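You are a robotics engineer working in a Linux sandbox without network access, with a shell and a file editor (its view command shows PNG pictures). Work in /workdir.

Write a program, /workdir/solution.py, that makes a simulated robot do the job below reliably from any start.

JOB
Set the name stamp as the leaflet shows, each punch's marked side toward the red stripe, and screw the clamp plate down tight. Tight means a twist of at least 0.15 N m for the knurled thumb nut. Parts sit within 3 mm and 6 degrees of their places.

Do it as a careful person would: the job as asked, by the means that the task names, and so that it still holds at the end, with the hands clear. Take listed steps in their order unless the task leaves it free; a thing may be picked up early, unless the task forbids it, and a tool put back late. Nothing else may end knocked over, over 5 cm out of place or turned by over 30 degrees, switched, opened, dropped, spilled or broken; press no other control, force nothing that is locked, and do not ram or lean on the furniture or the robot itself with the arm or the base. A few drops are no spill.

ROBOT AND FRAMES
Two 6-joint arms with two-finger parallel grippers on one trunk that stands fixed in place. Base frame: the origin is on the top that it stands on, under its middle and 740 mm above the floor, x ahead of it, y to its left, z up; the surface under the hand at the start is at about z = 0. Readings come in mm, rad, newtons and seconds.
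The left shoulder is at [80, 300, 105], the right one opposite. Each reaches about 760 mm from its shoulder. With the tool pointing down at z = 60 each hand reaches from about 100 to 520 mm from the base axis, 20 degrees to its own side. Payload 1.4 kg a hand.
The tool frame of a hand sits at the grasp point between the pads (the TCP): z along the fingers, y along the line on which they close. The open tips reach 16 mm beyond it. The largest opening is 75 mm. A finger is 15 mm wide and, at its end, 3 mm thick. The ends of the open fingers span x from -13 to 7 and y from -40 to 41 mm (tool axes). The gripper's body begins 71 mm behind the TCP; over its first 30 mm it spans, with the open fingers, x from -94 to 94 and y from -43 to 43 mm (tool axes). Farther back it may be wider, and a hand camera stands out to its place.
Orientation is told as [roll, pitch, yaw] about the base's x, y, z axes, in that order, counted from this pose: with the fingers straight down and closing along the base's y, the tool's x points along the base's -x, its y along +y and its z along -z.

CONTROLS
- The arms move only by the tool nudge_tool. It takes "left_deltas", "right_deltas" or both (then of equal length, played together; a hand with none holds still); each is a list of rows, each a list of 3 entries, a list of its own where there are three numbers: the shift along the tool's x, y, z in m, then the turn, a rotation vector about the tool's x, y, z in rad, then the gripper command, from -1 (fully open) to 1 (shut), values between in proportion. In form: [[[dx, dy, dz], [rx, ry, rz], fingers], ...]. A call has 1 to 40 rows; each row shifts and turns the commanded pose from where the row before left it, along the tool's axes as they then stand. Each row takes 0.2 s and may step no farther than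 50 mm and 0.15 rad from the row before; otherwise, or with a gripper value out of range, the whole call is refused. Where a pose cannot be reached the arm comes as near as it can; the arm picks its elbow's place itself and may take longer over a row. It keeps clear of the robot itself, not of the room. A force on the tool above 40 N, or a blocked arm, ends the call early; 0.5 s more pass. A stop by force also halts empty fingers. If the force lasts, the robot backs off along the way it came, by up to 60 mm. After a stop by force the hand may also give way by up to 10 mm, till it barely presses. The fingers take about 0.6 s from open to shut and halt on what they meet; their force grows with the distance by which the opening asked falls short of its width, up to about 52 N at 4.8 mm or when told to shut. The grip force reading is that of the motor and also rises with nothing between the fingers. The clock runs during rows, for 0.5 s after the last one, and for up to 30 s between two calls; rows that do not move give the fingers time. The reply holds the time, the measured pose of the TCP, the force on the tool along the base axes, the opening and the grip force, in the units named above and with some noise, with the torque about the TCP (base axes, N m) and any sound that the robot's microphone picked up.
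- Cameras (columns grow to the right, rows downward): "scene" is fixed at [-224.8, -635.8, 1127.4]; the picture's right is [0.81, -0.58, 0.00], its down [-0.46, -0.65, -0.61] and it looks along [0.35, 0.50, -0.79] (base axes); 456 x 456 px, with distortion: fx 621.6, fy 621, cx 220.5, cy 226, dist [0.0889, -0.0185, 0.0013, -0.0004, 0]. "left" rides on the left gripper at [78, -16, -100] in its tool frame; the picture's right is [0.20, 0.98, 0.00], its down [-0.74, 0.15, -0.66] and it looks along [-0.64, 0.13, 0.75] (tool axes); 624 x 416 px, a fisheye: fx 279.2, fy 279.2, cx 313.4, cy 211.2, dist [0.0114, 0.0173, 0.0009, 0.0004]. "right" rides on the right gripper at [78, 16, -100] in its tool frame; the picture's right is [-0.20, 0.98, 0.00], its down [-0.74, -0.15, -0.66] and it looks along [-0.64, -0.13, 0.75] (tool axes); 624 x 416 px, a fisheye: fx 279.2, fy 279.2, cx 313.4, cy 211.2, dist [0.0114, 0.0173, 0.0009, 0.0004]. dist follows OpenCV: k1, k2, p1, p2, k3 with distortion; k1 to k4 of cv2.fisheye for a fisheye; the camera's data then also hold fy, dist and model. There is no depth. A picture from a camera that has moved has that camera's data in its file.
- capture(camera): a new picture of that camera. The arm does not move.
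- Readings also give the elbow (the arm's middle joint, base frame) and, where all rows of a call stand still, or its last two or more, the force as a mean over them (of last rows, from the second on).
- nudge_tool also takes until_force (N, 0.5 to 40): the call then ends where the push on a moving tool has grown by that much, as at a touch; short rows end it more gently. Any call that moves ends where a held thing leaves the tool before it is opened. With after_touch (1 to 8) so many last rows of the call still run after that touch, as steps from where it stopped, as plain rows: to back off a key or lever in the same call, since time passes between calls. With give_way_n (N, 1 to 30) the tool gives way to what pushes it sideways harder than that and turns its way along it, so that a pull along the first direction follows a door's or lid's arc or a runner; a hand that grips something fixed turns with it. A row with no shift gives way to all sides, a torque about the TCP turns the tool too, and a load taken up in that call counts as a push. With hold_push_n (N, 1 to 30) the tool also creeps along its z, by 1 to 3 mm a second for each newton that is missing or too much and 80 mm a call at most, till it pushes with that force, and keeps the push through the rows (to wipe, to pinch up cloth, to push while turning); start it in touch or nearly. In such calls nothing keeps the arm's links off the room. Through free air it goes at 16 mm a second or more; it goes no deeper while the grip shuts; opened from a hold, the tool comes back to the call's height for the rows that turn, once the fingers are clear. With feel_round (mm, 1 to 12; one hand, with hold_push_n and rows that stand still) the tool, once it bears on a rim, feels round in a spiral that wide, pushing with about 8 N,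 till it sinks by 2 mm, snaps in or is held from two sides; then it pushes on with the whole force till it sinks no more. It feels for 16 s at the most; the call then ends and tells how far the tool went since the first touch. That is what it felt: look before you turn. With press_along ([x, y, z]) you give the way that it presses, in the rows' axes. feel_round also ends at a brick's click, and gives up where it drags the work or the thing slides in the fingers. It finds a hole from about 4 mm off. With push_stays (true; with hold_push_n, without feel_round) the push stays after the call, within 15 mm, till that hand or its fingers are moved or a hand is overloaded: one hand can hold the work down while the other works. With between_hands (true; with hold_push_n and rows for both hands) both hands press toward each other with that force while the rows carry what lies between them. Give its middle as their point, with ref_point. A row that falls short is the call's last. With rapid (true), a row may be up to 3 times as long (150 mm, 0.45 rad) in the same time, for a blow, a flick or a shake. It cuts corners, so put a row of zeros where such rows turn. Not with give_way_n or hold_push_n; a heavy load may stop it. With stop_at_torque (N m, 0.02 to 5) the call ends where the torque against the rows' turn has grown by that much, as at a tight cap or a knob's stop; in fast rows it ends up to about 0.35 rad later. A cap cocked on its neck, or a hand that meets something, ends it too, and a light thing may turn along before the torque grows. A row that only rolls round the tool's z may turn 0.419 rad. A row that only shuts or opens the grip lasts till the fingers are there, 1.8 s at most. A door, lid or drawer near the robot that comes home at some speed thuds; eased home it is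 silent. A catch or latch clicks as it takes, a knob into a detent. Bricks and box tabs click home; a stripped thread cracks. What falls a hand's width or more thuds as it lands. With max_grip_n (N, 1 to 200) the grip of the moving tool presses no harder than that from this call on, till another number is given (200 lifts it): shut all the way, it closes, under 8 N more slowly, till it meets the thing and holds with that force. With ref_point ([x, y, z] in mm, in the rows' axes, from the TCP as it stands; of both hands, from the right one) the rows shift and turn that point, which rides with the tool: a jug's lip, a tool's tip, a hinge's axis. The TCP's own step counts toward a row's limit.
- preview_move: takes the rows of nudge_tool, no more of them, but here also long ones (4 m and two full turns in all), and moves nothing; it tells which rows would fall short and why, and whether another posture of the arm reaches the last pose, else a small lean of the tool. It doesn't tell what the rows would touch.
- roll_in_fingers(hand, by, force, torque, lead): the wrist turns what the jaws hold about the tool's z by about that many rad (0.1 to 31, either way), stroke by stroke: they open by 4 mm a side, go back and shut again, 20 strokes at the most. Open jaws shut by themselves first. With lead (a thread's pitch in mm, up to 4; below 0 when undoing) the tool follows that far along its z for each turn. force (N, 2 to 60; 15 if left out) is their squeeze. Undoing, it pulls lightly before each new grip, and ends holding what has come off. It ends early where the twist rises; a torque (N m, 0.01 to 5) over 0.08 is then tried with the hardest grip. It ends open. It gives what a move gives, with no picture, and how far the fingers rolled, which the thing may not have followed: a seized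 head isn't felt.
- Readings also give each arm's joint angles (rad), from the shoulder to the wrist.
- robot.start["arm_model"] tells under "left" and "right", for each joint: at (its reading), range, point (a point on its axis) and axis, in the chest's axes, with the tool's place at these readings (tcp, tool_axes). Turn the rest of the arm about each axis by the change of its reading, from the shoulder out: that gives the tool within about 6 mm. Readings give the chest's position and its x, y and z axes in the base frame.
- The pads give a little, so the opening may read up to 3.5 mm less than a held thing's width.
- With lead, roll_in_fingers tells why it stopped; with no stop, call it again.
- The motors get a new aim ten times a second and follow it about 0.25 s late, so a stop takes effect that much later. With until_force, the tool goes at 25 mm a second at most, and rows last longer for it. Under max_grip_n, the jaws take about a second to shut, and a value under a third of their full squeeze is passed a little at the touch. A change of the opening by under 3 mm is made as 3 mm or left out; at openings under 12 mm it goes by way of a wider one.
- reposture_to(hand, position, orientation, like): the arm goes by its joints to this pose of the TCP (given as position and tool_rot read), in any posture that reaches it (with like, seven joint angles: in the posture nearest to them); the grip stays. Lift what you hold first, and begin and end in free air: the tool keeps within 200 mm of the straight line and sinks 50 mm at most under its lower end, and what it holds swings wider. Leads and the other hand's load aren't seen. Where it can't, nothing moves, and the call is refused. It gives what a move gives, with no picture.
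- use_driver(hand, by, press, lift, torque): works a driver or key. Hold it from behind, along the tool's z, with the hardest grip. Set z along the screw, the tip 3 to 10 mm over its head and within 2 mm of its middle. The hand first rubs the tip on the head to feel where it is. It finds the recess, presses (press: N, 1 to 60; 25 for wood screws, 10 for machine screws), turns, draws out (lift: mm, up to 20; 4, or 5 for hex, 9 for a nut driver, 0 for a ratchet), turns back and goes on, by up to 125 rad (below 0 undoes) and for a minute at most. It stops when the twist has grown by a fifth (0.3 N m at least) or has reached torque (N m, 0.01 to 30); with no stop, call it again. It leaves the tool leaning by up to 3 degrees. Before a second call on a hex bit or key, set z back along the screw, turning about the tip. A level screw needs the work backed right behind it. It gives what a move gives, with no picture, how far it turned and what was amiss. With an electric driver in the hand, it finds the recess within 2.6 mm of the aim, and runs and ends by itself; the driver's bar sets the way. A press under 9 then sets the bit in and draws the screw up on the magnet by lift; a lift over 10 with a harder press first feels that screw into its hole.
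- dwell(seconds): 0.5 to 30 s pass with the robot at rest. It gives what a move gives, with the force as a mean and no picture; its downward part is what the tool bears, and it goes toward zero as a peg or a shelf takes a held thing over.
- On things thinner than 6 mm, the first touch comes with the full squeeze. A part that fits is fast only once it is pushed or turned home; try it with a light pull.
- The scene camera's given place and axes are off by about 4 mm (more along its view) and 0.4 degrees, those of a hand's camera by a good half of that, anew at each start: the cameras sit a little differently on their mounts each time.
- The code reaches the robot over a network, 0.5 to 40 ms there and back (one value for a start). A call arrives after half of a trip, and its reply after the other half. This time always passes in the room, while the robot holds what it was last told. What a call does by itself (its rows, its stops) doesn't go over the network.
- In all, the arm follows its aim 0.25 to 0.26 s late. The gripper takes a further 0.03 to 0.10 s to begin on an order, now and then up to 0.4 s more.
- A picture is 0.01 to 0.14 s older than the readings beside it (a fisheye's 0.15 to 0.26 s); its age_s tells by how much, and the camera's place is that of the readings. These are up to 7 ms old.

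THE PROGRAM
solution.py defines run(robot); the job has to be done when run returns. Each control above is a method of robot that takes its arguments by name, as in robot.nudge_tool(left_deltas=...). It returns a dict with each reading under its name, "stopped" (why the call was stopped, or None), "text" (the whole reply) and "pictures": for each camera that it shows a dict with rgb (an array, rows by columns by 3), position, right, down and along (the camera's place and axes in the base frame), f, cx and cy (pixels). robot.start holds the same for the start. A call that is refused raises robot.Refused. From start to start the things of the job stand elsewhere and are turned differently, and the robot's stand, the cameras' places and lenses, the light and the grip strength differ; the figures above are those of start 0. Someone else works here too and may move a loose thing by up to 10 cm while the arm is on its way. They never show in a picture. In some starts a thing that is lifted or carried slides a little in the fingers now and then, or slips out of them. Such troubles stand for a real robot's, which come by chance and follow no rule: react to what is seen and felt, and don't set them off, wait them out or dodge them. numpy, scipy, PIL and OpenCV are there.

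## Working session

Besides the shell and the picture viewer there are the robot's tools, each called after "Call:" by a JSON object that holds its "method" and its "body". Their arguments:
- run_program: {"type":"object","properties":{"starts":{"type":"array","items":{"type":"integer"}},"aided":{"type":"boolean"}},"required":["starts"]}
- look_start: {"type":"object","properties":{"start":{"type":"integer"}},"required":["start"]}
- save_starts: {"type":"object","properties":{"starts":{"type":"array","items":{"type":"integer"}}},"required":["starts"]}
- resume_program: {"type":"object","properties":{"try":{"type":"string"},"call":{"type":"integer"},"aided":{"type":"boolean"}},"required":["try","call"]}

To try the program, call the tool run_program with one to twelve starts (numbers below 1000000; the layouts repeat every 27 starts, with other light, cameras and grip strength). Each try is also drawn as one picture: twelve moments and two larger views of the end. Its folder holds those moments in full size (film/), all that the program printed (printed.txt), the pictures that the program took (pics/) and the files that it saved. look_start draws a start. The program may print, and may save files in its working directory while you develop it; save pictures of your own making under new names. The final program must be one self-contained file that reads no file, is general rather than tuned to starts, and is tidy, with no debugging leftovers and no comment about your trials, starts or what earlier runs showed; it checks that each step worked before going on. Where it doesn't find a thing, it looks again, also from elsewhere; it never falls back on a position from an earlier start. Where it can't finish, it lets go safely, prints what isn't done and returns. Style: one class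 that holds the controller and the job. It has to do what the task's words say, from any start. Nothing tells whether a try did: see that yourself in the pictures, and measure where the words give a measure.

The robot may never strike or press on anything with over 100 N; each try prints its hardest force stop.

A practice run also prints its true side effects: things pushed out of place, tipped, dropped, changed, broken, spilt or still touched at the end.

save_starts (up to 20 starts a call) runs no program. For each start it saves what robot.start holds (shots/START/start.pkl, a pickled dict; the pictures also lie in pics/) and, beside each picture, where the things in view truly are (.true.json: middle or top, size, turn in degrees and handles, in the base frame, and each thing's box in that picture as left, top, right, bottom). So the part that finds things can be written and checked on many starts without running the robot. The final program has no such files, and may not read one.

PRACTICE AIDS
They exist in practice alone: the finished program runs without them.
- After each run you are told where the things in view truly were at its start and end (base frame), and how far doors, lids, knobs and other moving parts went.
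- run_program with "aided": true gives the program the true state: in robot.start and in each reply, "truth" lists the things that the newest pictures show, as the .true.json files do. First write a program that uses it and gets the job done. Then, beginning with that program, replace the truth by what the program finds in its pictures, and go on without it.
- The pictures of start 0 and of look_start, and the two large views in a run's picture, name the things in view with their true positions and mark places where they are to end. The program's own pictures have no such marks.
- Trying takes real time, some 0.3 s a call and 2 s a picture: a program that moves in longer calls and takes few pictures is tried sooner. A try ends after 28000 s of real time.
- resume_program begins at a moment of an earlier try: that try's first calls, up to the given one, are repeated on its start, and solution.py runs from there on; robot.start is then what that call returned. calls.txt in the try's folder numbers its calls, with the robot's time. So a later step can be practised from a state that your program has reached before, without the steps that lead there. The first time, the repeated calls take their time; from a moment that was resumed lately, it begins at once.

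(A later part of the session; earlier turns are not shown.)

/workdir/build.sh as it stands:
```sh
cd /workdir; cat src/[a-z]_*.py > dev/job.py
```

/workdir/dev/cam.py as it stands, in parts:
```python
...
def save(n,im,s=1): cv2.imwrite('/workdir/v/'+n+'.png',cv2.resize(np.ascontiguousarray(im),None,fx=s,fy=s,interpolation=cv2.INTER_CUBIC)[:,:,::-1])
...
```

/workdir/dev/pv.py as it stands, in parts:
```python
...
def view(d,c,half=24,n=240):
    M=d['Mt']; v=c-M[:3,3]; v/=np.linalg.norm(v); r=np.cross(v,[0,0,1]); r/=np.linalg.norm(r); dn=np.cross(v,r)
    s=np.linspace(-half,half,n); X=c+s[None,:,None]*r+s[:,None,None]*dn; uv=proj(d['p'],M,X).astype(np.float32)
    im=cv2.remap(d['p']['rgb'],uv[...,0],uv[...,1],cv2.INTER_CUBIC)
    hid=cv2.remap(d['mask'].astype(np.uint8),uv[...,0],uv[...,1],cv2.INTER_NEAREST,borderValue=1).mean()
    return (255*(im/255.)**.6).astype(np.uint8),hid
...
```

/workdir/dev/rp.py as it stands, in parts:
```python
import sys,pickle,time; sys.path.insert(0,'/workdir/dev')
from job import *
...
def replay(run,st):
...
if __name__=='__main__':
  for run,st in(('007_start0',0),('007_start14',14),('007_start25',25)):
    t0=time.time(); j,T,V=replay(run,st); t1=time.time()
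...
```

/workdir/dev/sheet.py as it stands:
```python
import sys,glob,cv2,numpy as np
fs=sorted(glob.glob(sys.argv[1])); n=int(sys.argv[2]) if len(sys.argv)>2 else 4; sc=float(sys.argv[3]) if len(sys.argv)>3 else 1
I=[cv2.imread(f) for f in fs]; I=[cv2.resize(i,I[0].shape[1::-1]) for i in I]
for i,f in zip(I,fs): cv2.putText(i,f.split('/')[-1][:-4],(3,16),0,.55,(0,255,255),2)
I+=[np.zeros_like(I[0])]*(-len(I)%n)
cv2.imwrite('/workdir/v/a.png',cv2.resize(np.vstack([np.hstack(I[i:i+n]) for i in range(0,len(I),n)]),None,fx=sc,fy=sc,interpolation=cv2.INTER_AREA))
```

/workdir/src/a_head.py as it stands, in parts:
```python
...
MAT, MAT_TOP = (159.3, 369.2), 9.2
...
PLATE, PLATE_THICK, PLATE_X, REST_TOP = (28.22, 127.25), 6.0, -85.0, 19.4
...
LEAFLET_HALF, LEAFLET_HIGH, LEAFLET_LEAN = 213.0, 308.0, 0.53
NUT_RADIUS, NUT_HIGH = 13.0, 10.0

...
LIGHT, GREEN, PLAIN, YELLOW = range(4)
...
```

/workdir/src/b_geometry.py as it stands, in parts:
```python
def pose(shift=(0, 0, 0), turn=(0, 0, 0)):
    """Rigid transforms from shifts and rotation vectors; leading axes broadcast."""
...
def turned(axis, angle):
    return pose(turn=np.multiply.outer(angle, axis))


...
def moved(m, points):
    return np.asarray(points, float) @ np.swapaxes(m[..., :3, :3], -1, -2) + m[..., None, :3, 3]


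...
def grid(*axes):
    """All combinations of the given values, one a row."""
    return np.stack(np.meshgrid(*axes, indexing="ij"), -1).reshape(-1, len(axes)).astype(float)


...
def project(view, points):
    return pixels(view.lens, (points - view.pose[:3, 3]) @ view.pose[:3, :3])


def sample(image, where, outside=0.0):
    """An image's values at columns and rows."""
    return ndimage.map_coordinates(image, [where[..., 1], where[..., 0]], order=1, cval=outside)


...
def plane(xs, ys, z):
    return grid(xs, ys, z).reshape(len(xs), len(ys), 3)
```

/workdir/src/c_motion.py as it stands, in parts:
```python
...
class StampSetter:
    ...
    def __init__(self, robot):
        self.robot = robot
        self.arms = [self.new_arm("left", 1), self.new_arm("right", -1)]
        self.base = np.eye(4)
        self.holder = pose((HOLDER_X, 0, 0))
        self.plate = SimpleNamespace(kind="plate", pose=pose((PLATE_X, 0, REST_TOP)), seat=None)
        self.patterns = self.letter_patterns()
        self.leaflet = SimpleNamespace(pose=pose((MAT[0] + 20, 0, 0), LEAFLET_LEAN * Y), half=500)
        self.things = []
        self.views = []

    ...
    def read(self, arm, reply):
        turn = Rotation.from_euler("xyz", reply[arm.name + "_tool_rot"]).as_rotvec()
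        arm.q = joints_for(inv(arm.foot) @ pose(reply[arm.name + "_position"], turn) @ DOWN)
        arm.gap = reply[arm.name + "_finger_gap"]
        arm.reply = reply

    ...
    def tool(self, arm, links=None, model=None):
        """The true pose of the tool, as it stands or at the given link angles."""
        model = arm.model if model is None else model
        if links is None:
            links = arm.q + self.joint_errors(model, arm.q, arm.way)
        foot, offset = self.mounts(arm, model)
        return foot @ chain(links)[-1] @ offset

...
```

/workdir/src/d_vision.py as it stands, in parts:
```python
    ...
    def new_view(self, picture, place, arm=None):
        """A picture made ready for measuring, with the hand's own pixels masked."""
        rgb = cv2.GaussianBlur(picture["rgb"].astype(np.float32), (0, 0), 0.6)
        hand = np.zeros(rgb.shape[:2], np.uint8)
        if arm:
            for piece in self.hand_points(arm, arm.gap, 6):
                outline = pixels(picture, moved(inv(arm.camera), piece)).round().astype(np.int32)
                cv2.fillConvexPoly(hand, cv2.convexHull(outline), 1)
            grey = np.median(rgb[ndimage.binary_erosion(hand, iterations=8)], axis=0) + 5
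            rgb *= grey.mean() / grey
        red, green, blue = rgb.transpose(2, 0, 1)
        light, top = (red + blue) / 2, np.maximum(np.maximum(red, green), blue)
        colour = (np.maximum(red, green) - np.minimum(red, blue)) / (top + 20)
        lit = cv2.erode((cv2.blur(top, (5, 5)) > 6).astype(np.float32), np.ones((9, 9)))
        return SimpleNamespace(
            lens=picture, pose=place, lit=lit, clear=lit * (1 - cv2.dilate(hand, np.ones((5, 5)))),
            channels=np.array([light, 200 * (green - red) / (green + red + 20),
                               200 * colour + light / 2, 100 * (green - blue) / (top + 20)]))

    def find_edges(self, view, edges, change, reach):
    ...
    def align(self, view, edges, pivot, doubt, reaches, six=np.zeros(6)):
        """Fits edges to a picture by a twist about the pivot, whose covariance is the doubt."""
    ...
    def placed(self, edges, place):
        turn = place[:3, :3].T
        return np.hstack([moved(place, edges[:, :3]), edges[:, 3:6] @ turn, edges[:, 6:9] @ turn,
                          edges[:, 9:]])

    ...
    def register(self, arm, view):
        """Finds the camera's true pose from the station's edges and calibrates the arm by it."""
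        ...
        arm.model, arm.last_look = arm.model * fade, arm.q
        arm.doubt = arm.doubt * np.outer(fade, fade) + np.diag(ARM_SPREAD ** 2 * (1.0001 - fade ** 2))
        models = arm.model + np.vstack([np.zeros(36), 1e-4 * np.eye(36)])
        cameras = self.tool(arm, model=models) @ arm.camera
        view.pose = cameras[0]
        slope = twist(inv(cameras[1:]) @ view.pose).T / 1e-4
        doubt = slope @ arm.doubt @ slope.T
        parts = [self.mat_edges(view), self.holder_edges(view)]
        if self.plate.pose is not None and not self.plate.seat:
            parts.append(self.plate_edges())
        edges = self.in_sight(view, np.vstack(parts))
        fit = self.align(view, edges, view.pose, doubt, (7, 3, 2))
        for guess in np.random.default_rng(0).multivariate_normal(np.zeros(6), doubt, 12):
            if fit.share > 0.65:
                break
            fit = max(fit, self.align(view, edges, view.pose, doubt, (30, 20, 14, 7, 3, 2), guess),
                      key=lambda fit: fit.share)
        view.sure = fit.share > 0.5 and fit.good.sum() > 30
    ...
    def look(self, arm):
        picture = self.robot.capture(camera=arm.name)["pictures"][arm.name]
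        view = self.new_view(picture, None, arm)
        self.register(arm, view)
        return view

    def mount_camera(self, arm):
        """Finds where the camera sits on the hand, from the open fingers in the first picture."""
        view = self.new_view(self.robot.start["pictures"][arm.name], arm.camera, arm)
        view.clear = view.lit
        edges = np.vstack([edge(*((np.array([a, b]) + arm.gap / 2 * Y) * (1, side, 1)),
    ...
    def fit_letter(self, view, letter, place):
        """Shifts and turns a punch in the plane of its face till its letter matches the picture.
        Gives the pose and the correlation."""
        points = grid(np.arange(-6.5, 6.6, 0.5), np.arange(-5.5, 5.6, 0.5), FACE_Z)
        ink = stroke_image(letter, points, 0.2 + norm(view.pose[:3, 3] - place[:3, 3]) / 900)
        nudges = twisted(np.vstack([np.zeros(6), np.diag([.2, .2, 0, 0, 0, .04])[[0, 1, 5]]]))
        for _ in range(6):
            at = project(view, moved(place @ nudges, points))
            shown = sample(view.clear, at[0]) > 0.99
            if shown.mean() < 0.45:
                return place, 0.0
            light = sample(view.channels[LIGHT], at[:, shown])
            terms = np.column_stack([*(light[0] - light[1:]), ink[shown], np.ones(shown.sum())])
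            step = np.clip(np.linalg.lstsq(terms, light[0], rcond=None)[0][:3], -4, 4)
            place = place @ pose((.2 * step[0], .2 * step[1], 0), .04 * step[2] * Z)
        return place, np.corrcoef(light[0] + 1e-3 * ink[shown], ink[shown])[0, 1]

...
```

```bash
cd /workdir; cat runs/012_start25/log.txt; python3 dev/sheet.py 'runs/012_start25/0*.png' 5 .7
```

```text
[('R', [-74.0, 335.0], 158), ('S', [38.0, 232.0], 68), ('A', [-32.0, 149.0], -22), ('A', [34.0, 314.0], 53), ('R', [147.0, 173.0], 56), ('V', [-149.0, 339.0], -166)]
hover R [ 0.37  0.02 -0.28] [ 1.29  0.77  0.    0.    0.   -0.  ] 0.9342814835021036
closed [-0.35  0.03  0.34] 0.4904621649889312 10.8 moved [ 0.  0.  0.  0.  0. -0.] 0.0 pads vs letter [-0.08  0.    0.6 ] grasp [ 0.61  0.31  0.29 -0.   -0.   -0.  ] y -0.3149923477128602
    above letter off [ 0. -0.] 0.00 corner [-0.7  -2.02 20.52] rot [-0.3   0.2  -0.05] F [-7.2, 3.7, -2.9]
direct (0, 0)
    near letter off [0. 0.] 0.00 corner [0.73 0.46 2.43] rot [ 0.38  0.08 -0.07] F [1.0, -1.3, 3.0]
    settled corner [ 0.81 -0.02  2.24] rot [-0.2   0.27  0.31] F [7.0, -4.4, 0.4]
    end letter off [-0. -0.] 0.00 corner [ 0.62  0.09 -7.29] rot [ 0.21 -0.23  0.31] F [1.2, 0.1, 3.6]
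direct (0, 0)
    near letter off [0. 0.] 0.00 corner [-1.68 -1.59  3.43] rot [-0.14  0.26  0.15] F [-0.2, -0.6, 1.7]
    settled corner [ 1.1  -0.35  2.38] rot [ 0.16 -0.18 -0.39] F [-4.9, 3.3, -3.0]
    end letter off [0. 0.] 0.00 corner [ 0.11 -0.32 -5.85] rot [ 0.18 -0.13 -0.1 ] F [1.8, 1.2, 3.5]
tilt (0, 0)
    near letter off [-0.  0.] 0.00 corner [ 2.43 -2.22  3.92] rot [-9.77 -7.81 -0.07] F [5.6, -3.1, 0.4]
    settled corner [ 2.59 -3.28  2.54] rot [-10.04  -7.88  -0.14] F [0.1, 0.0, 1.9]
    down corner [ 1.05 -2.25 -2.83] rot [-10.04  -7.87  -0.07] F [2.0, 1.4, 3.9]
    slid corner [ 0.95  0.25 -1.81] rot [-10.18  -8.52  -0.09] F [4.8, -5.2, 0.7]
    upright corner [ 0.6  -0.32 -2.78] rot [-0.66 -0.93 -0.01] F [-6.0, 5.4, -2.8]
    end letter off [0. 0.] 0.00 corner [ 0.1   0.06 -5.45] rot [-0.26 -0.36  0.18] F [-4.6, 3.8, -1.2]
tilt (1.2, 1.2)
    near letter off [-0.  0.] 0.00 corner [ 3.62 -1.11  1.8 ] rot [-10.02  -7.61  -0.11] F [5.5, -4.7, 0.2]
    settled corner [ 5.06 -2.    3.45] rot [-10.18  -8.26   0.13] F [-5.0, 1.2, -1.6]
    down corner [ 4.06 -1.3  -2.15] rot [-10.05  -7.92   0.11] F [0.4, -1.1, 2.4]
    slid corner [ 0.41  0.5  -1.2 ] rot [-10.29  -8.15  -0.02] F [7.0, -4.8, 0.7]
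    upright corner [ 0.39 -0.03 -4.12] rot [-0.81 -0.56 -0.12] F [-6.7, 3.7, -2.6]
    end letter off [-0.  0.] 0.00 corner [ 0.13  0.02 -7.67] rot [-0.48  0.02 -0.08] F [-6.1, 3.8, -1.5]
tilt (-1.2, -1.2)
    near letter off [ 0. -0.] 0.00 corner [ 1.21 -4.41  3.21] rot [-9.78 -7.77 -0.09] F [5.6, -3.9, 0.2]
    settled corner [ 1.21 -3.72  0.75] rot [-9.85 -8.01 -0.14] F [-6.8, 2.3, -1.5]
    down corner [ 1.54 -4.07 -1.27] rot [-10.06  -7.93  -0.11] F [-0.4, -1.2, 3.0]
    slid corner [-2.3  -0.93 -0.44] rot [-10.33  -8.24   0.11] F [5.7, -4.5, -0.6]
    upright corner [ 0.34 -2.07 -0.33] rot [-0.68 -0.86 -0.02] F [-6.5, 5.2, -2.1]
    end letter off [-0.  0.] 0.00 corner [ 0.02 -1.84 -0.47] rot [-0.65 -0.87  0.38] F [-1.3, 2.4, 6.5]
tilt (1.2, -1.2)
    near letter off [-0.  0.] 0.00 corner [ 3.96 -4.03  3.84] rot [-10.07  -7.97  -0.02] F [6.0, -4.7, 0.4]
    settled corner [ 3.89 -4.95  2.83] rot [-10.23  -7.99  -0.16] F [-7.1, 1.7, -3.1]
    down corner [ 4.11 -2.5  -2.47] rot [-9.64 -7.98  0.14] F [0.6, -0.5, 3.6]
    slid corner [-0.45  0.53 -1.28] rot [-10.03  -8.2    0.07] F [6.3, -3.5, 0.0]
    upright corner [-0.04  0.26 -3.69] rot [-0.2  -0.37  0.01] F [-6.2, 4.2, -2.6]
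    end letter off [0. 0.] 0.00 corner [ 0.66 -0.47 -8.97] rot [0.26 0.07 0.09] F [-6.9, 4.1, -1.6]
feel (1.5, 1.5)
    near letter off [ 0. -0.] 0.00 corner [1.97 0.77 1.9 ] rot [-0.15 -0.05 -0.19] F [-0.3, -0.9, 1.8]
    settled corner [2.87 0.05 3.55] rot [-0.46 -0.43  0.04] F [-6.4, 1.9, -1.4]
["left joints allow a turn about the tool's z of: [0.873, -3.316]", 'the left tool went since the first touch: [0.8, -0.4, -0.2]'] 150.2
    end letter off [0. 0.] 0.00 corner [ 7.66 -3.2  -1.14] rot [-3.38 -3.37 -0.48] F [2.8, -1.4, 10.6]
feel (-1.5, 1)
    near letter off [0. 0.] 0.00 corner [-2.36  0.22  4.18] rot [0.14 0.06 0.05] F [7.6, -5.4, 1.2]
    settled corner [-1.44  0.84  2.41] rot [ 0.09  0.4  -0.05] F [-0.1, -1.4, 1.9]
["left joints allow a turn about the tool's z of: [1.047, -3.142]", 'the left tool went since the first touch: [0.1, -0.5, 0.0]'] 176.5
    end letter off [ 0. -0.] 0.00 corner [-2.82 -1.08 -0.55] rot [-2.57 -1.08  1.81] F [2.9, -0.3, 8.7]
```

View /workdir/v/a.png

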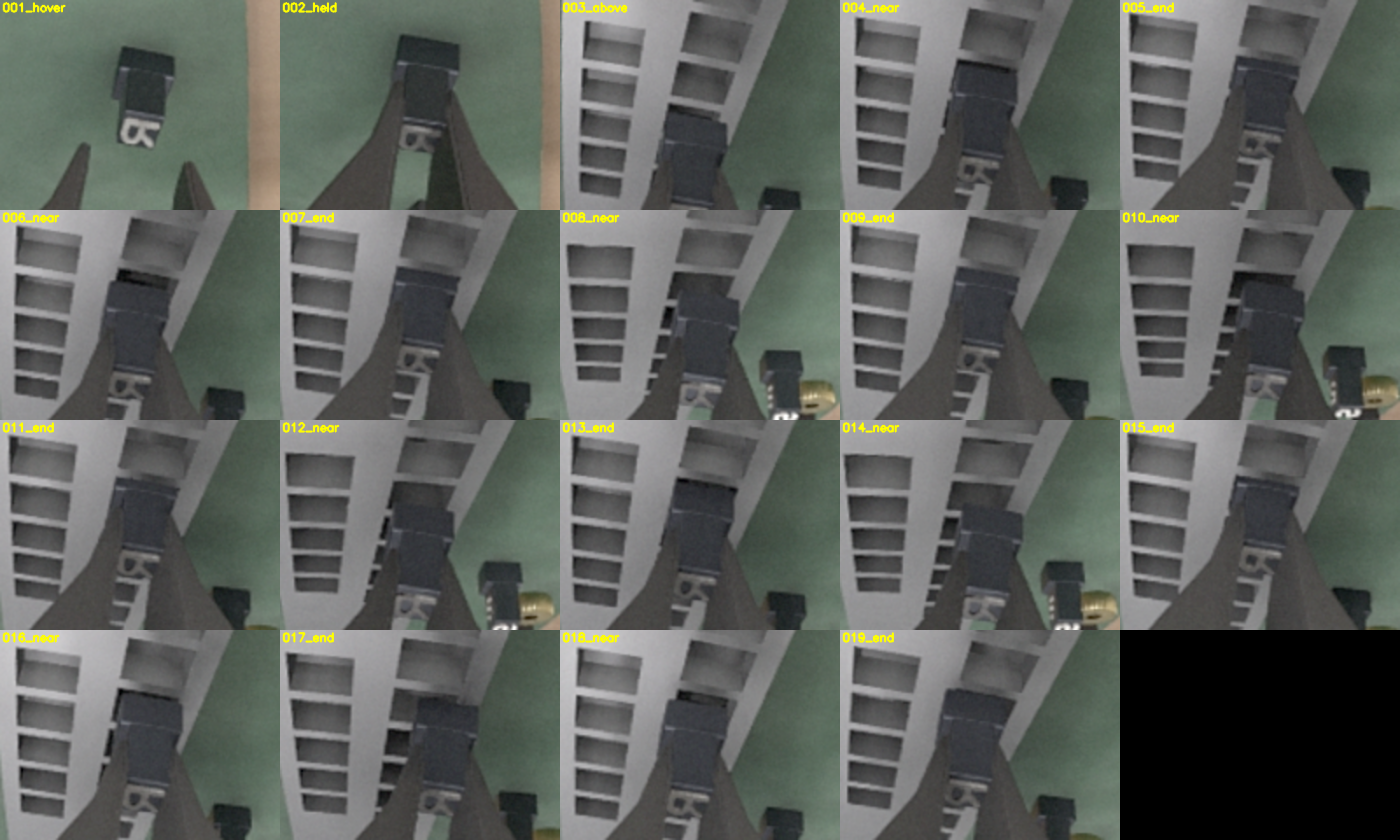

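```bash
cd /workdir; python3 - <<'E'
s=open('src/d_vision.py').read()
s=s.replace("100 * (green - blue) / (top + 20)]))","\n                               100 * (np.minimum(red, green) - blue) / (top + 20)]))").replace("light / 2, \n","light / 2,\n")
s=s.replace("""        if self.plate.pose is not None and not self.plate.seat:
""","""        if self.plate.untouched:
""")
s=s.replace("""        view = self.new_view(picture, None, arm)
        self.register(arm, view)
        return view
""","""        view = self.new_view(picture, None, arm)
        if arm.held:
            arm.held.pose = self.tool(arm) @ arm.held.grasp
        view.fit = self.register(arm, view)
        if arm.held:
            arm.held.pose = self.tool(arm) @ arm.held.grasp
        return view
""")
s=s.replace("lens=picture, pose=place, lit=lit, clear=lit * (1 - cv2.dilate(hand, np.ones((5, 5)))),","lens=picture, pose=place, lit=lit, clear=lit * (1 - cv2.dilate(hand, np.ones((3, 3)))),")
s=s.replace("if shown.mean() < 0.45:","if shown.mean() < 0.35:")
s+='''
    # Nuts

    def nut_edges(self, view, place):
        """The outline that a nut shows to the camera, and the rim of its hole."""
        eye, edges = moved(inv(place), [view.pose[:3, 3]])[0], []
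        for out in moved(turned(Z, np.radians(np.arange(0, 360, 7.5))), [X])[:, 0]:
            z = 0 if eye @ out > NUT_RADIUS else NUT_HIGH
            edges += [np.r_[NUT_RADIUS * out + z * Z, np.cross(Z, out), -out, YELLOW, 0],
                      np.r_[NUT_HOLE * out + NUT_HIGH * Z, np.cross(Z, out), out, LIGHT, 1]]
        return self.placed(np.array(edges), place)

    def fit_nut(self, view, place, spread=(3, 3, 0, 0, 0, 0)):
        """Gives a nut's pose, and the share of its edges that match."""
        fit = self.align(view, self.nut_edges(view, place), place, np.diag(np.square(spread)), (9, 4, 2))
        return fit.change @ place, fit.share
'''
open('src/d_vision.py','w').write(s)
s=open('src/c_motion.py').read()
s=s.replace("""pose=pose((PLATE_X, 0, REST_TOP)), seat=None)""","""pose=pose((PLATE_X, 0, REST_TOP)), untouched=True)""")
open('src/c_motion.py','w').write(s)
s=open('src/a_head.py').read()
s=s.replace("NUT_RADIUS, NUT_HIGH = 13.0, 10.0","NUT_RADIUS, NUT_HOLE, NUT_HIGH = 13.0, 4.0, 10.0")
open('src/a_head.py','w').write(s)
E
sh build.sh; cat > dev/t1.py <<'E'
import sys; sys.path.insert(0,'/workdir/dev')
from rp import *
O=[]
for run,st in(('007_start0',0),('007_start25',25)):
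    j,T,V=replay(run,st)
    def crop(v,c,z,h=16):
        p=plane(np.linspace(c[0]+h,c[0]-h,192),np.linspace(c[1]+h,c[1]-h,192),z); uv=project(v,p).astype(np.float32)
        im=cv2.remap(v.lens['rgb'],uv[...,0],uv[...,1],cv2.INTER_CUBIC)
        for r in(-12,-8,-4,0,4,8,12): im[94:98,96+6*r]=(255,0,255); im[96+6*r,94:98]=(255,0,255)
        return im
    def best(c,n): 
        W=[v for v in V if sample(v.clear,project(v,c+grid((-15,15),(-15,15),0))).min()>.99]; W.sort(key=lambda v:norm(v.pose[:3,3]-c)**2/(v.pose[2,3]-c[2])); return W[:n]
    for y in(-114,114):
        v=best(np.array([30,y,35.]),1)[0]; O+=[crop(v,(30,y),43),crop(v,(30,y),27.5)]
    v=best(np.array([-85,114,25.]),1)[0]; O.append(crop(v,(-85,114),25.4))
    for t in T:
        if 'nut' in t['name']:
            W=best(t['c'],12); O.append(crop(W[0],t['c'],19.2)); F=[j.fit_nut(v,pose((*(t['c'][:2]+2),MAT_TOP))) for v in W]
            e=np.array([np.r_[p[:2,3]-t['c'][:2],s] for p,s in F]); print(e.mean(0),e.std(0))
cam.save('a',cam.grid(O,7))
E
python3 dev/t1.py
```

```text
[1.35 0.16 0.77] [0.32 1.24 0.03]
[1.54 0.02 0.97] [0.48 1.12 0.02]
[1.02 0.45 0.99] [0.27 0.51 0.01]
[1.22 0.85 0.96] [0.39 0.58 0.05]
```

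View /workdir/v/a.png

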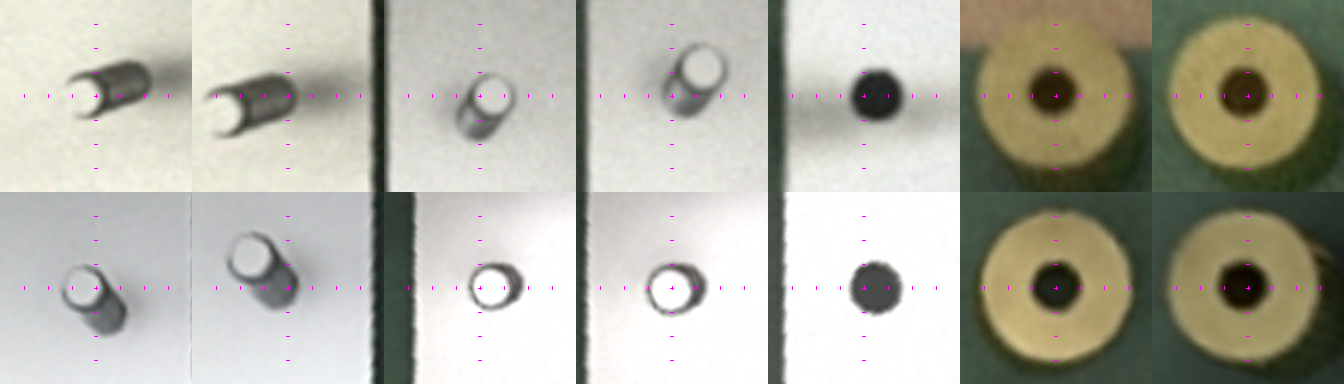

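```bash
cd /workdir && ls && cat build.sh && wc -l src/*.py && cat src/a_head.py src/b_geometry.py
```

```text
build.sh
dev
mont.py
pics
runs
shots
solution.py
src
start0
tr.py
v
cd /workdir; cat src/[a-z]_*.py > dev/job.py
   91 src/a_head.py
  171 src/b_geometry.py
  153 src/c_motion.py
  287 src/d_vision.py
   84 src/e_room.py
  786 total
"""Sets the name stamp: the punches into the holder, the clamp plate on top, both nuts tight.

Lengths are in mm, angles in rad. Places are kept in the frame of the felt mat: its origin is on
the table under the mat's middle, x points away from the robot, y to the left and z up. The arms'
readings are too far off for this job, so every hand picture is matched to the edges of the mat,
the holder and the plate, and that match keeps a model of each arm calibrated.
"""
from types import SimpleNamespace

import cv2
import numpy as np
from numpy.linalg import inv, norm
from scipy import ndimage
from scipy.spatial.transform import Rotation
from scipy.special import expit

X, Y, Z = np.eye(3)

# The job. Each line: the x of its row on the holder, and its letters from right to left.
LINES = ((15, "DIVRASHA"), (-15, "BRASS"))
SEATS = [(row, index) for row, (_, letters) in enumerate(LINES) for index in range(len(letters))]
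PITCH = 19.0
TIGHT = 0.15

# The station. Sizes come as half lengths in x and y.
MAT, MAT_TOP = (159.3, 369.2), 9.2
HOLDER, HOLDER_TOP, HOLDER_X = (31.2, 128.1), 27.5, 30.0
POCKET, POCKET_FLOOR = (9.15, 7.6), 16.5
STUD_Y, STUD_TOP = 114.0, 43.0
PLATE, PLATE_THICK, PLATE_X, REST_TOP = (28.22, 127.25), 6.0, -85.0, 19.4
SLOTS = ((15, (6.74, 75.15)), (-15, (6.74, 46.64)))
LEAFLET_HALF, LEAFLET_HIGH, LEAFLET_LEAN = 213.0, 308.0, 0.53
NUT_RADIUS, NUT_HOLE, NUT_HIGH = 13.0, 4.0, 10.0

# A punch: the origin is under its foot and its marked side faces -y. Boxes: half x, half y, z, z.
FOOT, SHANK = (7.3, 8.8, 0.0, 11.0), (7.5, 5.8, 11.0, 30.0)
FACE_Z, MARK_Z = 31.25, 21.0
STROKES = {
    "A": [[(-4, -4.1), (0, 4.2), (4, -4.1)], [(-2.5, -1.65), (2.5, -1.65)]],
    "B": [[(-4.1, .2), (2.5, .1), (3.5, 2.8), (1.6, 4.2), (-4.1, 4.2), (-4.1, -4.2), (2, -4.2),
           (4.2, -2.9), (3.2, .5)]],
    "D": [[(-4.1, -4.2), (-4.1, 4.2), (.85, 4.2), (4.1, 2.2), (4.1, -2.2), (.85, -4.2),
           (-4.1, -4.2)]],
    "E": [[(4.1, 4.2), (-4.1, 4.2), (-4.1, -4.2), (4.1, -4.2)], [(-4.1, 0), (2.1, 0)]],
    "H": [[(-4.1, -4.2), (-4.1, 4.2)], [(4.1, -4.2), (4.1, 4.2)], [(-4.1, 0), (4.1, 0)]],
    "I": [[(0, -4.2), (0, 4.2)], [(-2.1, 4.2), (2.1, 4.2)], [(-2.1, -4.2), (2.1, -4.2)]],
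    "K": [[(-4, -4.1), (-4, 4.1)], [(4, 4.1), (-3.9, -.9)], [(-1.2, .9), (4, -4.1)]],
    "L": [[(-4.1, 4.1), (-4.1, -4.2), (4, -4.2)]],
    "R": [[(-4.1, -4.1), (-4.1, 4.2), (2, 4.2), (4.2, 2.6), (3.1, -.1), (-4.1, -.5)],
          [(-.2, -.3), (3.9, -4.1)]],
    "S": [[(3.9, 3.1), (1.8, 4.3), (-2, 4.3), (-4.1, 2.8), (-3.6, .75), (3.6, -.75), (4.1, -2.8),
           (2, -4.3), (-1.8, -4.3), (-3.9, -3.1)]],
    "V": [[(-4, 4.2), (0, -4.1), (4, 4.2)]],
}
SYMMETRIC = "HIS"

# The channels that are made of each picture. PLAIN is low only for dark grey, as on a punch.
LIGHT, GREEN, PLAIN, YELLOW = range(4)

# An arm: the step to each joint and its axis, from the shoulder out, then the step to the TCP.
LINKS = ((0, 0, 105), (20, 0, 0), (0, 0, 264), (-60, 0, 245), (0, 0, 74.5), (0, 0, 0))
AXES = (Z, Y, Y, Y, X, Z)
TCP = np.array([44, 0, 165.8])
LOW = np.array([-2.58, -1.536, 0.035, -1.536, -1.536, -2.059])
HIGH = np.array([2.58, 2.059, 3.054, 1.536, 1.536, 2.059])
DOWN = np.diag([-1.0, 1, -1, 1])

# Spread of an arm's calibration: base twist, joint zeros, sag, slack, tool twist, local twist.
ARM_SPREAD = np.array([15, 15, 8, .02, .025, .03] + [.03] * 6 + [0, .01, .01, .015, .015, 0]
                      + [.002] * 6 + [3, 3, 3, .01, .01, .01] + [.4, .4, .4, .002, .002, .002])
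ARM_SLACK = np.array([-.003, -.001, 0, -.002, -.003, -.004])
# How far a joint's aim has to lead it: friction, friction per load, offset, offset per load.
LEAD = np.array([[9, 0, 0, 0], [0, 19, 0, 2], [4, 14, 0, 2],
                 [14, 0, 0, 20], [14, 20, 0, 35], [14, 0, 0, 0]]) * 1e-3

# The hand in the tool frame, as cross-sections (z, x from, x to, y from, y to). A finger's y counts
# from its pad; the camera's is that of the left hand.
FINGER = ((16, -6, 7, 0, 2.5), (2, -18, 7.5, 0, 4.5), (-22, -38, 8.5, 0, 11), (-42, -60, 9.5, 0, 18),
          (-58, -94, 11, 0, 25), (-72, -94, 11, 0, 25))
PALM = ((-60, -94, 11, -47, 47), (-92, -94, 11, -47, 47))
WRIST = ((-92, -78, -10, -35, 35), (-205, -78, -10, -35, 35))
CAMERA = ((-93, 68, 96, -31, -1), (-105, 0, 96, -31, -1), (-135, -10, 85, -31, -1))
# The edges that a finger shows its camera: from, to, the side that is not finger.
FINGER_EDGES = (((7, 2, 14), (7.5, 4, 2), Y), ((7.5, 3.9, -2), (9, 11.2, -30), Y),
                ((6, .8, 14.8), (6, 2, 14.8), X + Z), ((5, .6, 16), (-5, .6, 16), -Y),
                ((-9, .35, 12), (-36, 1.5, -20), -Y))

# The height map that keeps the hands off things: its half size, and how much its layers are grown.
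RELIEF_SPAN = np.array([460, 720])
RELIEF_GROWTH = np.array([0, 2, 4, 7, 12])
HOVER = 25.0


def pose(shift=(0, 0, 0), turn=(0, 0, 0)):
    """Rigid transforms from shifts and rotation vectors; leading axes broadcast."""
    shift, turn = np.broadcast_arrays(np.array(shift, float), np.array(turn, float))
    out = np.zeros(shift.shape[:-1] + (4, 4))
    out[..., :3, :3] = Rotation.from_rotvec(turn.reshape(-1, 3).copy()).as_matrix().reshape(
        shift.shape + (3,))
    out[..., :3, 3] = shift
    out[..., 3, 3] = 1
    return out


def turned(axis, angle):
    return pose(turn=np.multiply.outer(angle, axis))


def twisted(six):
    return pose(six[..., :3], six[..., 3:])


def twist(m):
    """Shift and rotation vector of rigid transforms, the reverse of twisted."""
    turn = Rotation.from_matrix(m[..., :3, :3].reshape(-1, 3, 3)).as_rotvec()
    return np.concatenate([m[..., :3, 3], turn.reshape(m.shape[:-2] + (3,))], -1)


def moved(m, points):
    return np.asarray(points, float) @ np.swapaxes(m[..., :3, :3], -1, -2) + m[..., None, :3, 3]


def heading(m):
    return np.arctan2(m[..., 1, 0], m[..., 0, 0])


def grid(*axes):
    """All combinations of the given values, one a row."""
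    return np.stack(np.meshgrid(*axes, indexing="ij"), -1).reshape(-1, len(axes)).astype(float)


def box(place, half_x, half_y, bottom, top):
    """A box as the pose of its middle and its half lengths."""
    return place @ pose((0, 0, (bottom + top) / 2)), np.array([half_x, half_y, (top - bottom) / 2])


def corners(solid):
    return moved(solid[0], grid((-1, 1), (-1, 1), (-1, 1)) * solid[1])


def skin(sections, step):
    """Points on the surface through a row of cross-sections, one array for each stretch."""
    stretches = []
    for a, b in zip(sections, sections[1:]):
        points = []
        for z, x0, x1, y0, y1 in np.linspace(a, b, int(abs(b[0] - a[0]) / step) + 2):
            xs, ys = (np.linspace(p, q, int((q - p) / step) + 2) for p, q in ((x0, x1), (y0, y1)))
            points += [grid(xs, (y0, y1), z), grid((x0, x1), ys[1:-1], z)]
        stretches.append(np.vstack(points))
    return stretches


def chain(q):
    """The frames of an arm's joints and of its tool, from the foot of the arm."""
    frames = [np.eye(4)]
    for i, (link, axis) in enumerate(zip(LINKS, AXES)):
        frames.append(frames[-1] @ pose(link, np.multiply.outer(q[..., i], axis)))
    return frames[1:] + [frames[-1] @ pose(TCP)]


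def joints_for(tool):
    """The joint angles, elbow up, for tool poses; NaN where they are out of reach."""
    wrist = tool[..., :3, 3] - tool[..., :3, :3] @ TCP - LINKS[0]
    swing = np.arctan2(wrist[..., 1], wrist[..., 0])
    r = turned(Z, -swing) @ tool
    pitch = np.arctan2(r[..., 0, 2], r[..., 2, 2]) % (2 * np.pi)
    out = np.hypot(wrist[..., 0], wrist[..., 1]) - LINKS[1][0] - LINKS[4][2] * np.sin(pitch)
    up = wrist[..., 2] - LINKS[4][2] * np.cos(pitch)
    upper, fore = norm(LINKS[2]), norm(LINKS[3])
    cosine = (out ** 2 + up ** 2 - upper ** 2 - fore ** 2) / (2 * upper * fore)
    bend = np.arccos(np.where(abs(cosine) < 1, cosine, np.nan))
    shoulder = np.arctan2(out, up) - np.arctan2(fore * np.sin(bend), upper + fore * np.cos(bend))
    elbow = bend - np.arctan2(LINKS[3][0], LINKS[3][2])
    return np.stack([swing, shoulder, elbow, pitch - shoulder - elbow,
                     -np.arcsin(r[..., 1, 2]), np.arctan2(r[..., 1, 0], r[..., 1, 1])], -1)


def load(q):
    """The lever of the hand's weight about each joint, in units of 300 mm."""
    frames = chain(q)
    weight = moved(frames[-1], [(-44, 0, -110)])[..., 0, :]
    return np.stack([np.cross(f[..., :3, :3] @ axis, weight - f[..., :3, 3])[..., 2]
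                     for f, axis in zip(frames, AXES)], -1) / 300


def eased(count):
    """Fractions of a way for so many rows, slow at both ends."""
    return (1 - np.cos(np.linspace(0, np.pi, max(int(count), 1) + 1)[1:])) / 2


def camera_pose(picture):
    axes = np.column_stack([picture["right"], picture["down"], picture["along"]])
    return pose(picture["position"], Rotation.from_matrix(axes).as_rotvec())


def pixels(lens, points):
    """Columns and rows of points that are given in the camera's axes."""
    x, y, z = np.moveaxis(points, -1, 0)
    k = lens["dist"]
    if lens["model"] == "fisheye":
        radius = np.hypot(x, y) + 1e-9
        angle = np.minimum(np.arctan2(radius, z), 1.8)
        scale = angle * np.polyval([k[3], k[2], k[1], k[0], 1], angle ** 2) / radius
    else:
        scale = np.polyval([k[4], k[1], k[0], 1], (x * x + y * y) / z ** 2) / z
    return np.stack([lens["f"] * x * scale + lens["cx"], lens["fy"] * y * scale + lens["cy"]], -1)


def project(view, points):
    return pixels(view.lens, (points - view.pose[:3, 3]) @ view.pose[:3, :3])


def sample(image, where, outside=0.0):
    """An image's values at columns and rows."""
    return ndimage.map_coordinates(image, [where[..., 1], where[..., 0]], order=1, cval=outside)


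def edge(start, end, side, channel, step=4.0, fine=False):
    """Points along an edge as rows: place, direction, the side on which the channel is higher,
    the channel, and whether the edge is too near to others for a wide search."""
    length = norm(np.subtract(end, start))
    points = np.linspace(start, end, max(3, int(length / step)))
    rest = np.r_[np.subtract(end, start) / length, side, channel, fine]
    return np.hstack([points, np.tile(rest, (len(points), 1))])


def rectangle(middle, half, inward, channel, trim, **options):
    """The edges of a level rectangle; inward is 1 where the channel is higher inside, else -1."""
    return np.vstack([edge(middle + out * far - along * (long - trim),
                           middle + out * far + along * (long - trim),
                           -inward * out, channel, **options)
                      for axis, along, far, long in ((X, Y, *half), (Y, X, *half[::-1]))
                      for out in (axis, -axis)])


def stroke_image(letter, points, blur):
    """How white a punch's mirrored letter is at points of its face."""
    a, b = (np.array([p for line in STROKES[letter] for p in line[part]]) * (-1, 1)
            for part in (slice(None, -1), slice(1, None)))
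    offset = points[..., None, :2] - a
    along = np.clip((offset * (b - a)).sum(-1) / ((b - a) ** 2).sum(-1), 0, 1)
    return expit((1 - norm(offset - along[..., None] * (b - a), axis=-1).min(-1)) / blur)


def best_place(points, image, patches, angles):
    """Where a pattern of weighted rectangles (weight, x, y, half x, half y) best fits a top view."""
    cell = points[1, 0, 0] - points[0, 0, 0]
    reach = int(max(np.hypot(abs(x) + a, abs(y) + b) for _, x, y, a, b in patches) / cell)
    steps = cell * np.arange(-reach, reach + 1)
    scores = []
    for angle in angles:
        local = moved(turned(Z, -angle), grid(steps, steps, 0))
        pattern = sum(weight * (abs(local[:, 0] - x) < a) * (abs(local[:, 1] - y) < b)
                      for weight, x, y, a, b in patches).reshape(len(steps), -1)
        scores.append(cv2.filter2D(image.astype(np.float32), -1, pattern / abs(pattern).sum(),
                                   borderType=cv2.BORDER_CONSTANT))
    turn, *at = np.unravel_index(np.argmax(scores), np.shape(scores))
    return pose(points[tuple(at)], angles[turn] * Z), np.max(scores)


def plane(xs, ys, z):
    return grid(xs, ys, z).reshape(len(xs), len(ys), 3)
```

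```bash
cd /workdir && cat src/c_motion.py
```

```text
class Trouble(Exception):
    """A step did not work."""


class StampSetter:
    """The controller of both arms, and the job."""

    def __init__(self, robot):
        self.robot = robot
        self.arms = [self.new_arm("left", 1), self.new_arm("right", -1)]
        self.base = np.eye(4)
        self.holder = pose((HOLDER_X, 0, 0))
        self.plate = SimpleNamespace(kind="plate", pose=pose((PLATE_X, 0, REST_TOP)), untouched=True)
        self.patterns = self.letter_patterns()
        self.leaflet = SimpleNamespace(pose=pose((MAT[0] + 20, 0, 0), LEAFLET_LEAN * Y), half=500)
        self.things = []
        self.views = []

    # The arms' models

    def new_arm(self, name, side):
        start = self.robot.start
        arm = SimpleNamespace(
            name=name, side=side, foot=pose((60, 300 * side, 0)), way=np.zeros(6), held=None,
            model=np.r_[np.zeros(18), ARM_SLACK, np.zeros(12)], doubt=np.diag(ARM_SPREAD ** 2),
            lead=LEAD.copy(), lead_doubt=np.tile(np.eye(4) * 3e-3 ** 2, (6, 1, 1)),
            opening=75.0, astray=True, parked=False)
        self.read(arm, start)
        arm.aim = arm.last_look = arm.q
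        arm.camera = inv(arm.foot @ chain(arm.q)[-1]) @ camera_pose(start["pictures"][name])
        return arm

    def read(self, arm, reply):
        turn = Rotation.from_euler("xyz", reply[arm.name + "_tool_rot"]).as_rotvec()
        arm.q = joints_for(inv(arm.foot) @ pose(reply[arm.name + "_position"], turn) @ DOWN)
        arm.gap = reply[arm.name + "_finger_gap"]
        arm.reply = reply

    def joint_errors(self, model, q, way):
        """By how much the links truly stand beyond the motors' readings."""
        return model[..., 6:12] + model[..., 12:18] * load(q) + model[..., 18:24] * way

    def mounts(self, arm, model):
        """The true pose of an arm's foot, and the offset of its tool."""
        return (self.base @ arm.foot @ twisted(model[..., :6]),
                twisted(model[..., 24:30] + model[..., 30:]))

    def links(self, arm):
        return arm.q + self.joint_errors(arm.model, arm.q, arm.way)

    def tool(self, arm, links=None, model=None):
        """The true pose of the tool, as it stands or at the given link angles."""
        model = arm.model if model is None else model
        if links is None:
            links = arm.q + self.joint_errors(model, arm.q, arm.way)
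        foot, offset = self.mounts(arm, model)
        return foot @ chain(links)[-1] @ offset

    def links_for(self, arm, tool, margin=0.05):
        """The link angles for true tool poses; NaN where a joint would be near its limit."""
        foot, offset = self.mounts(arm, arm.model)
        links = joints_for(inv(foot) @ tool @ inv(offset))
        q = links - arm.model[6:12]
        return np.where(((q > LOW + margin) & (q < HIGH - margin)).all(-1)[..., None], links, np.nan)

    def lead_terms(self, q, way):
        weight = load(q)
        return np.stack([way, way * abs(weight), np.ones_like(weight), weight], -1)

    def learn_lead(self, arm, joints):
        """Learns from how far the given joints came to rest behind their aims."""
        terms = self.lead_terms(arm.q, arm.way)
        for j in np.flatnonzero(joints):
            doubt = arm.lead_doubt[j] + np.diag([1e-3, 0, 1.5e-3, 0]) ** 2
            gain = doubt @ terms[j] / (terms[j] @ doubt @ terms[j] + 2e-3 ** 2)
            arm.lead[j] += gain * np.clip(arm.aim[j] - arm.q[j] - terms[j] @ arm.lead[j], -.02, .02)
            arm.lead_doubt[j] = doubt - np.outer(gain, terms[j] @ doubt)

    # Motion

    def send(self, arm, aims, **options):
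        """Plays joint aims as rows. Tells whether they all ran."""
        tools = chain(np.vstack([arm.aim, aims]))[-1]
        steps = twist(inv(tools[:-1]) @ tools[1:])
        splits = np.maximum(norm(steps[:, :3], axis=1) / 45, norm(steps[:, 3:], axis=1) / 0.14)
        aims = np.vstack([np.linspace(a, b, int(n) + 2)[1:]
                          for a, b, n in zip(np.vstack([arm.aim, aims]), aims, splits)])
        for first in range(0, len(aims), 40):
            part = aims[first:first + 40]
            tools = chain(np.vstack([arm.aim, part]))[-1]
            rows = [[(step[:3] / 1000).tolist(), step[3:].tolist(), 1 - arm.opening / 37.5]
                    for step in twist(inv(tools[:-1]) @ tools[1:])]
            reply = self.robot.nudge_tool(**{arm.name + "_deltas": rows}, **options)
            self.read(arm, reply)
            arm.aim, arm.parked = part[-1], False
            if reply["stopped"] or any("out of reach" in key for key in reply):
                arm.aim, arm.astray = arm.q, True
                return False
        return True

    def drive(self, arm, path, free=True, **options):
        """Takes the links along a path. Each joint's aim leads it by its friction."""
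        path = np.atleast_2d(path)
        if np.isnan(path).any():
            raise Trouble("a pose is out of reach")
        at, aim, aims, driven = self.links(arm), arm.aim, [], np.zeros(6, bool)
        for links in path:
            going = abs(links - at) > 8e-4
            arm.way = np.where(going, np.sign(links - at), arm.way)
            q = links - self.joint_errors(arm.model, links - arm.model[6:12], arm.way)
            aim = np.where(going, q + (self.lead_terms(q, arm.way) * arm.lead).sum(-1), aim)
            at, driven = np.where(going, links, at), driven | going
            aims.append(np.clip(aim, LOW + 0.005, HIGH - 0.005))
        if not self.send(arm, aims + aims[-1:], **options):
            raise Trouble(f"the {arm.name} arm was stopped: {arm.reply['stopped']}")
        if free:
            self.learn_lead(arm, driven)

    def straight(self, start, goal, step):
        """Tool poses from one to another, about so many mm apart."""
        way = twist(inv(start) @ goal)
        count = max(norm(way[:3]), 150 * norm(way[3:])) / step + 1
        return start @ twisted(np.multiply.outer(eased(count), way))

    def glide(self, arm, *goals, step=4.0, free=True, **options):
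        """Moves the tool in straight lines through the given poses."""
        stops = [self.tool(arm), *goals]
        tools = np.vstack([self.straight(a, b, step) for a, b in zip(stops, stops[1:])])
        self.drive(arm, self.links_for(arm, tools, margin=0), free, **options)

    def settle(self, arm, goal, within):
        """Corrects the tool's pose till it is that near to the goal. Gives what is left."""
        for tries_left in range(4, -1, -1):
            off = twist(inv(goal) @ self.tool(arm))
            if not tries_left or max(norm(off[:3]), 60 * norm(off[3:])) < within:
                return norm(off[:3])
            self.drive(arm, self.links_for(arm, goal, margin=0))

    def resync(self, arm):
        """In free air, makes the robot's commanded pose the one that is kept here."""
        tool, (swing, shoulder, elbow, pitch, side, roll) = arm.foot @ chain(arm.aim)[-1], arm.aim
        like = [-arm.side * swing, shoulder, 0, elbow, pitch, np.pi / 2 - arm.side * side,
                -arm.side * roll]
        self.read(arm, self.robot.reposture_to(
            hand=arm.name, position=tool[:3, 3].tolist(), like=[float(v) for v in like],
            orientation=Rotation.from_matrix((tool @ DOWN)[:3, :3]).as_euler("xyz").tolist()))
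        arm.astray = False

    def grip(self, arm, opening, **options):
        arm.opening = float(np.clip(opening, 0, 75))
        self.send(arm, [arm.aim] * 3, **options)
```

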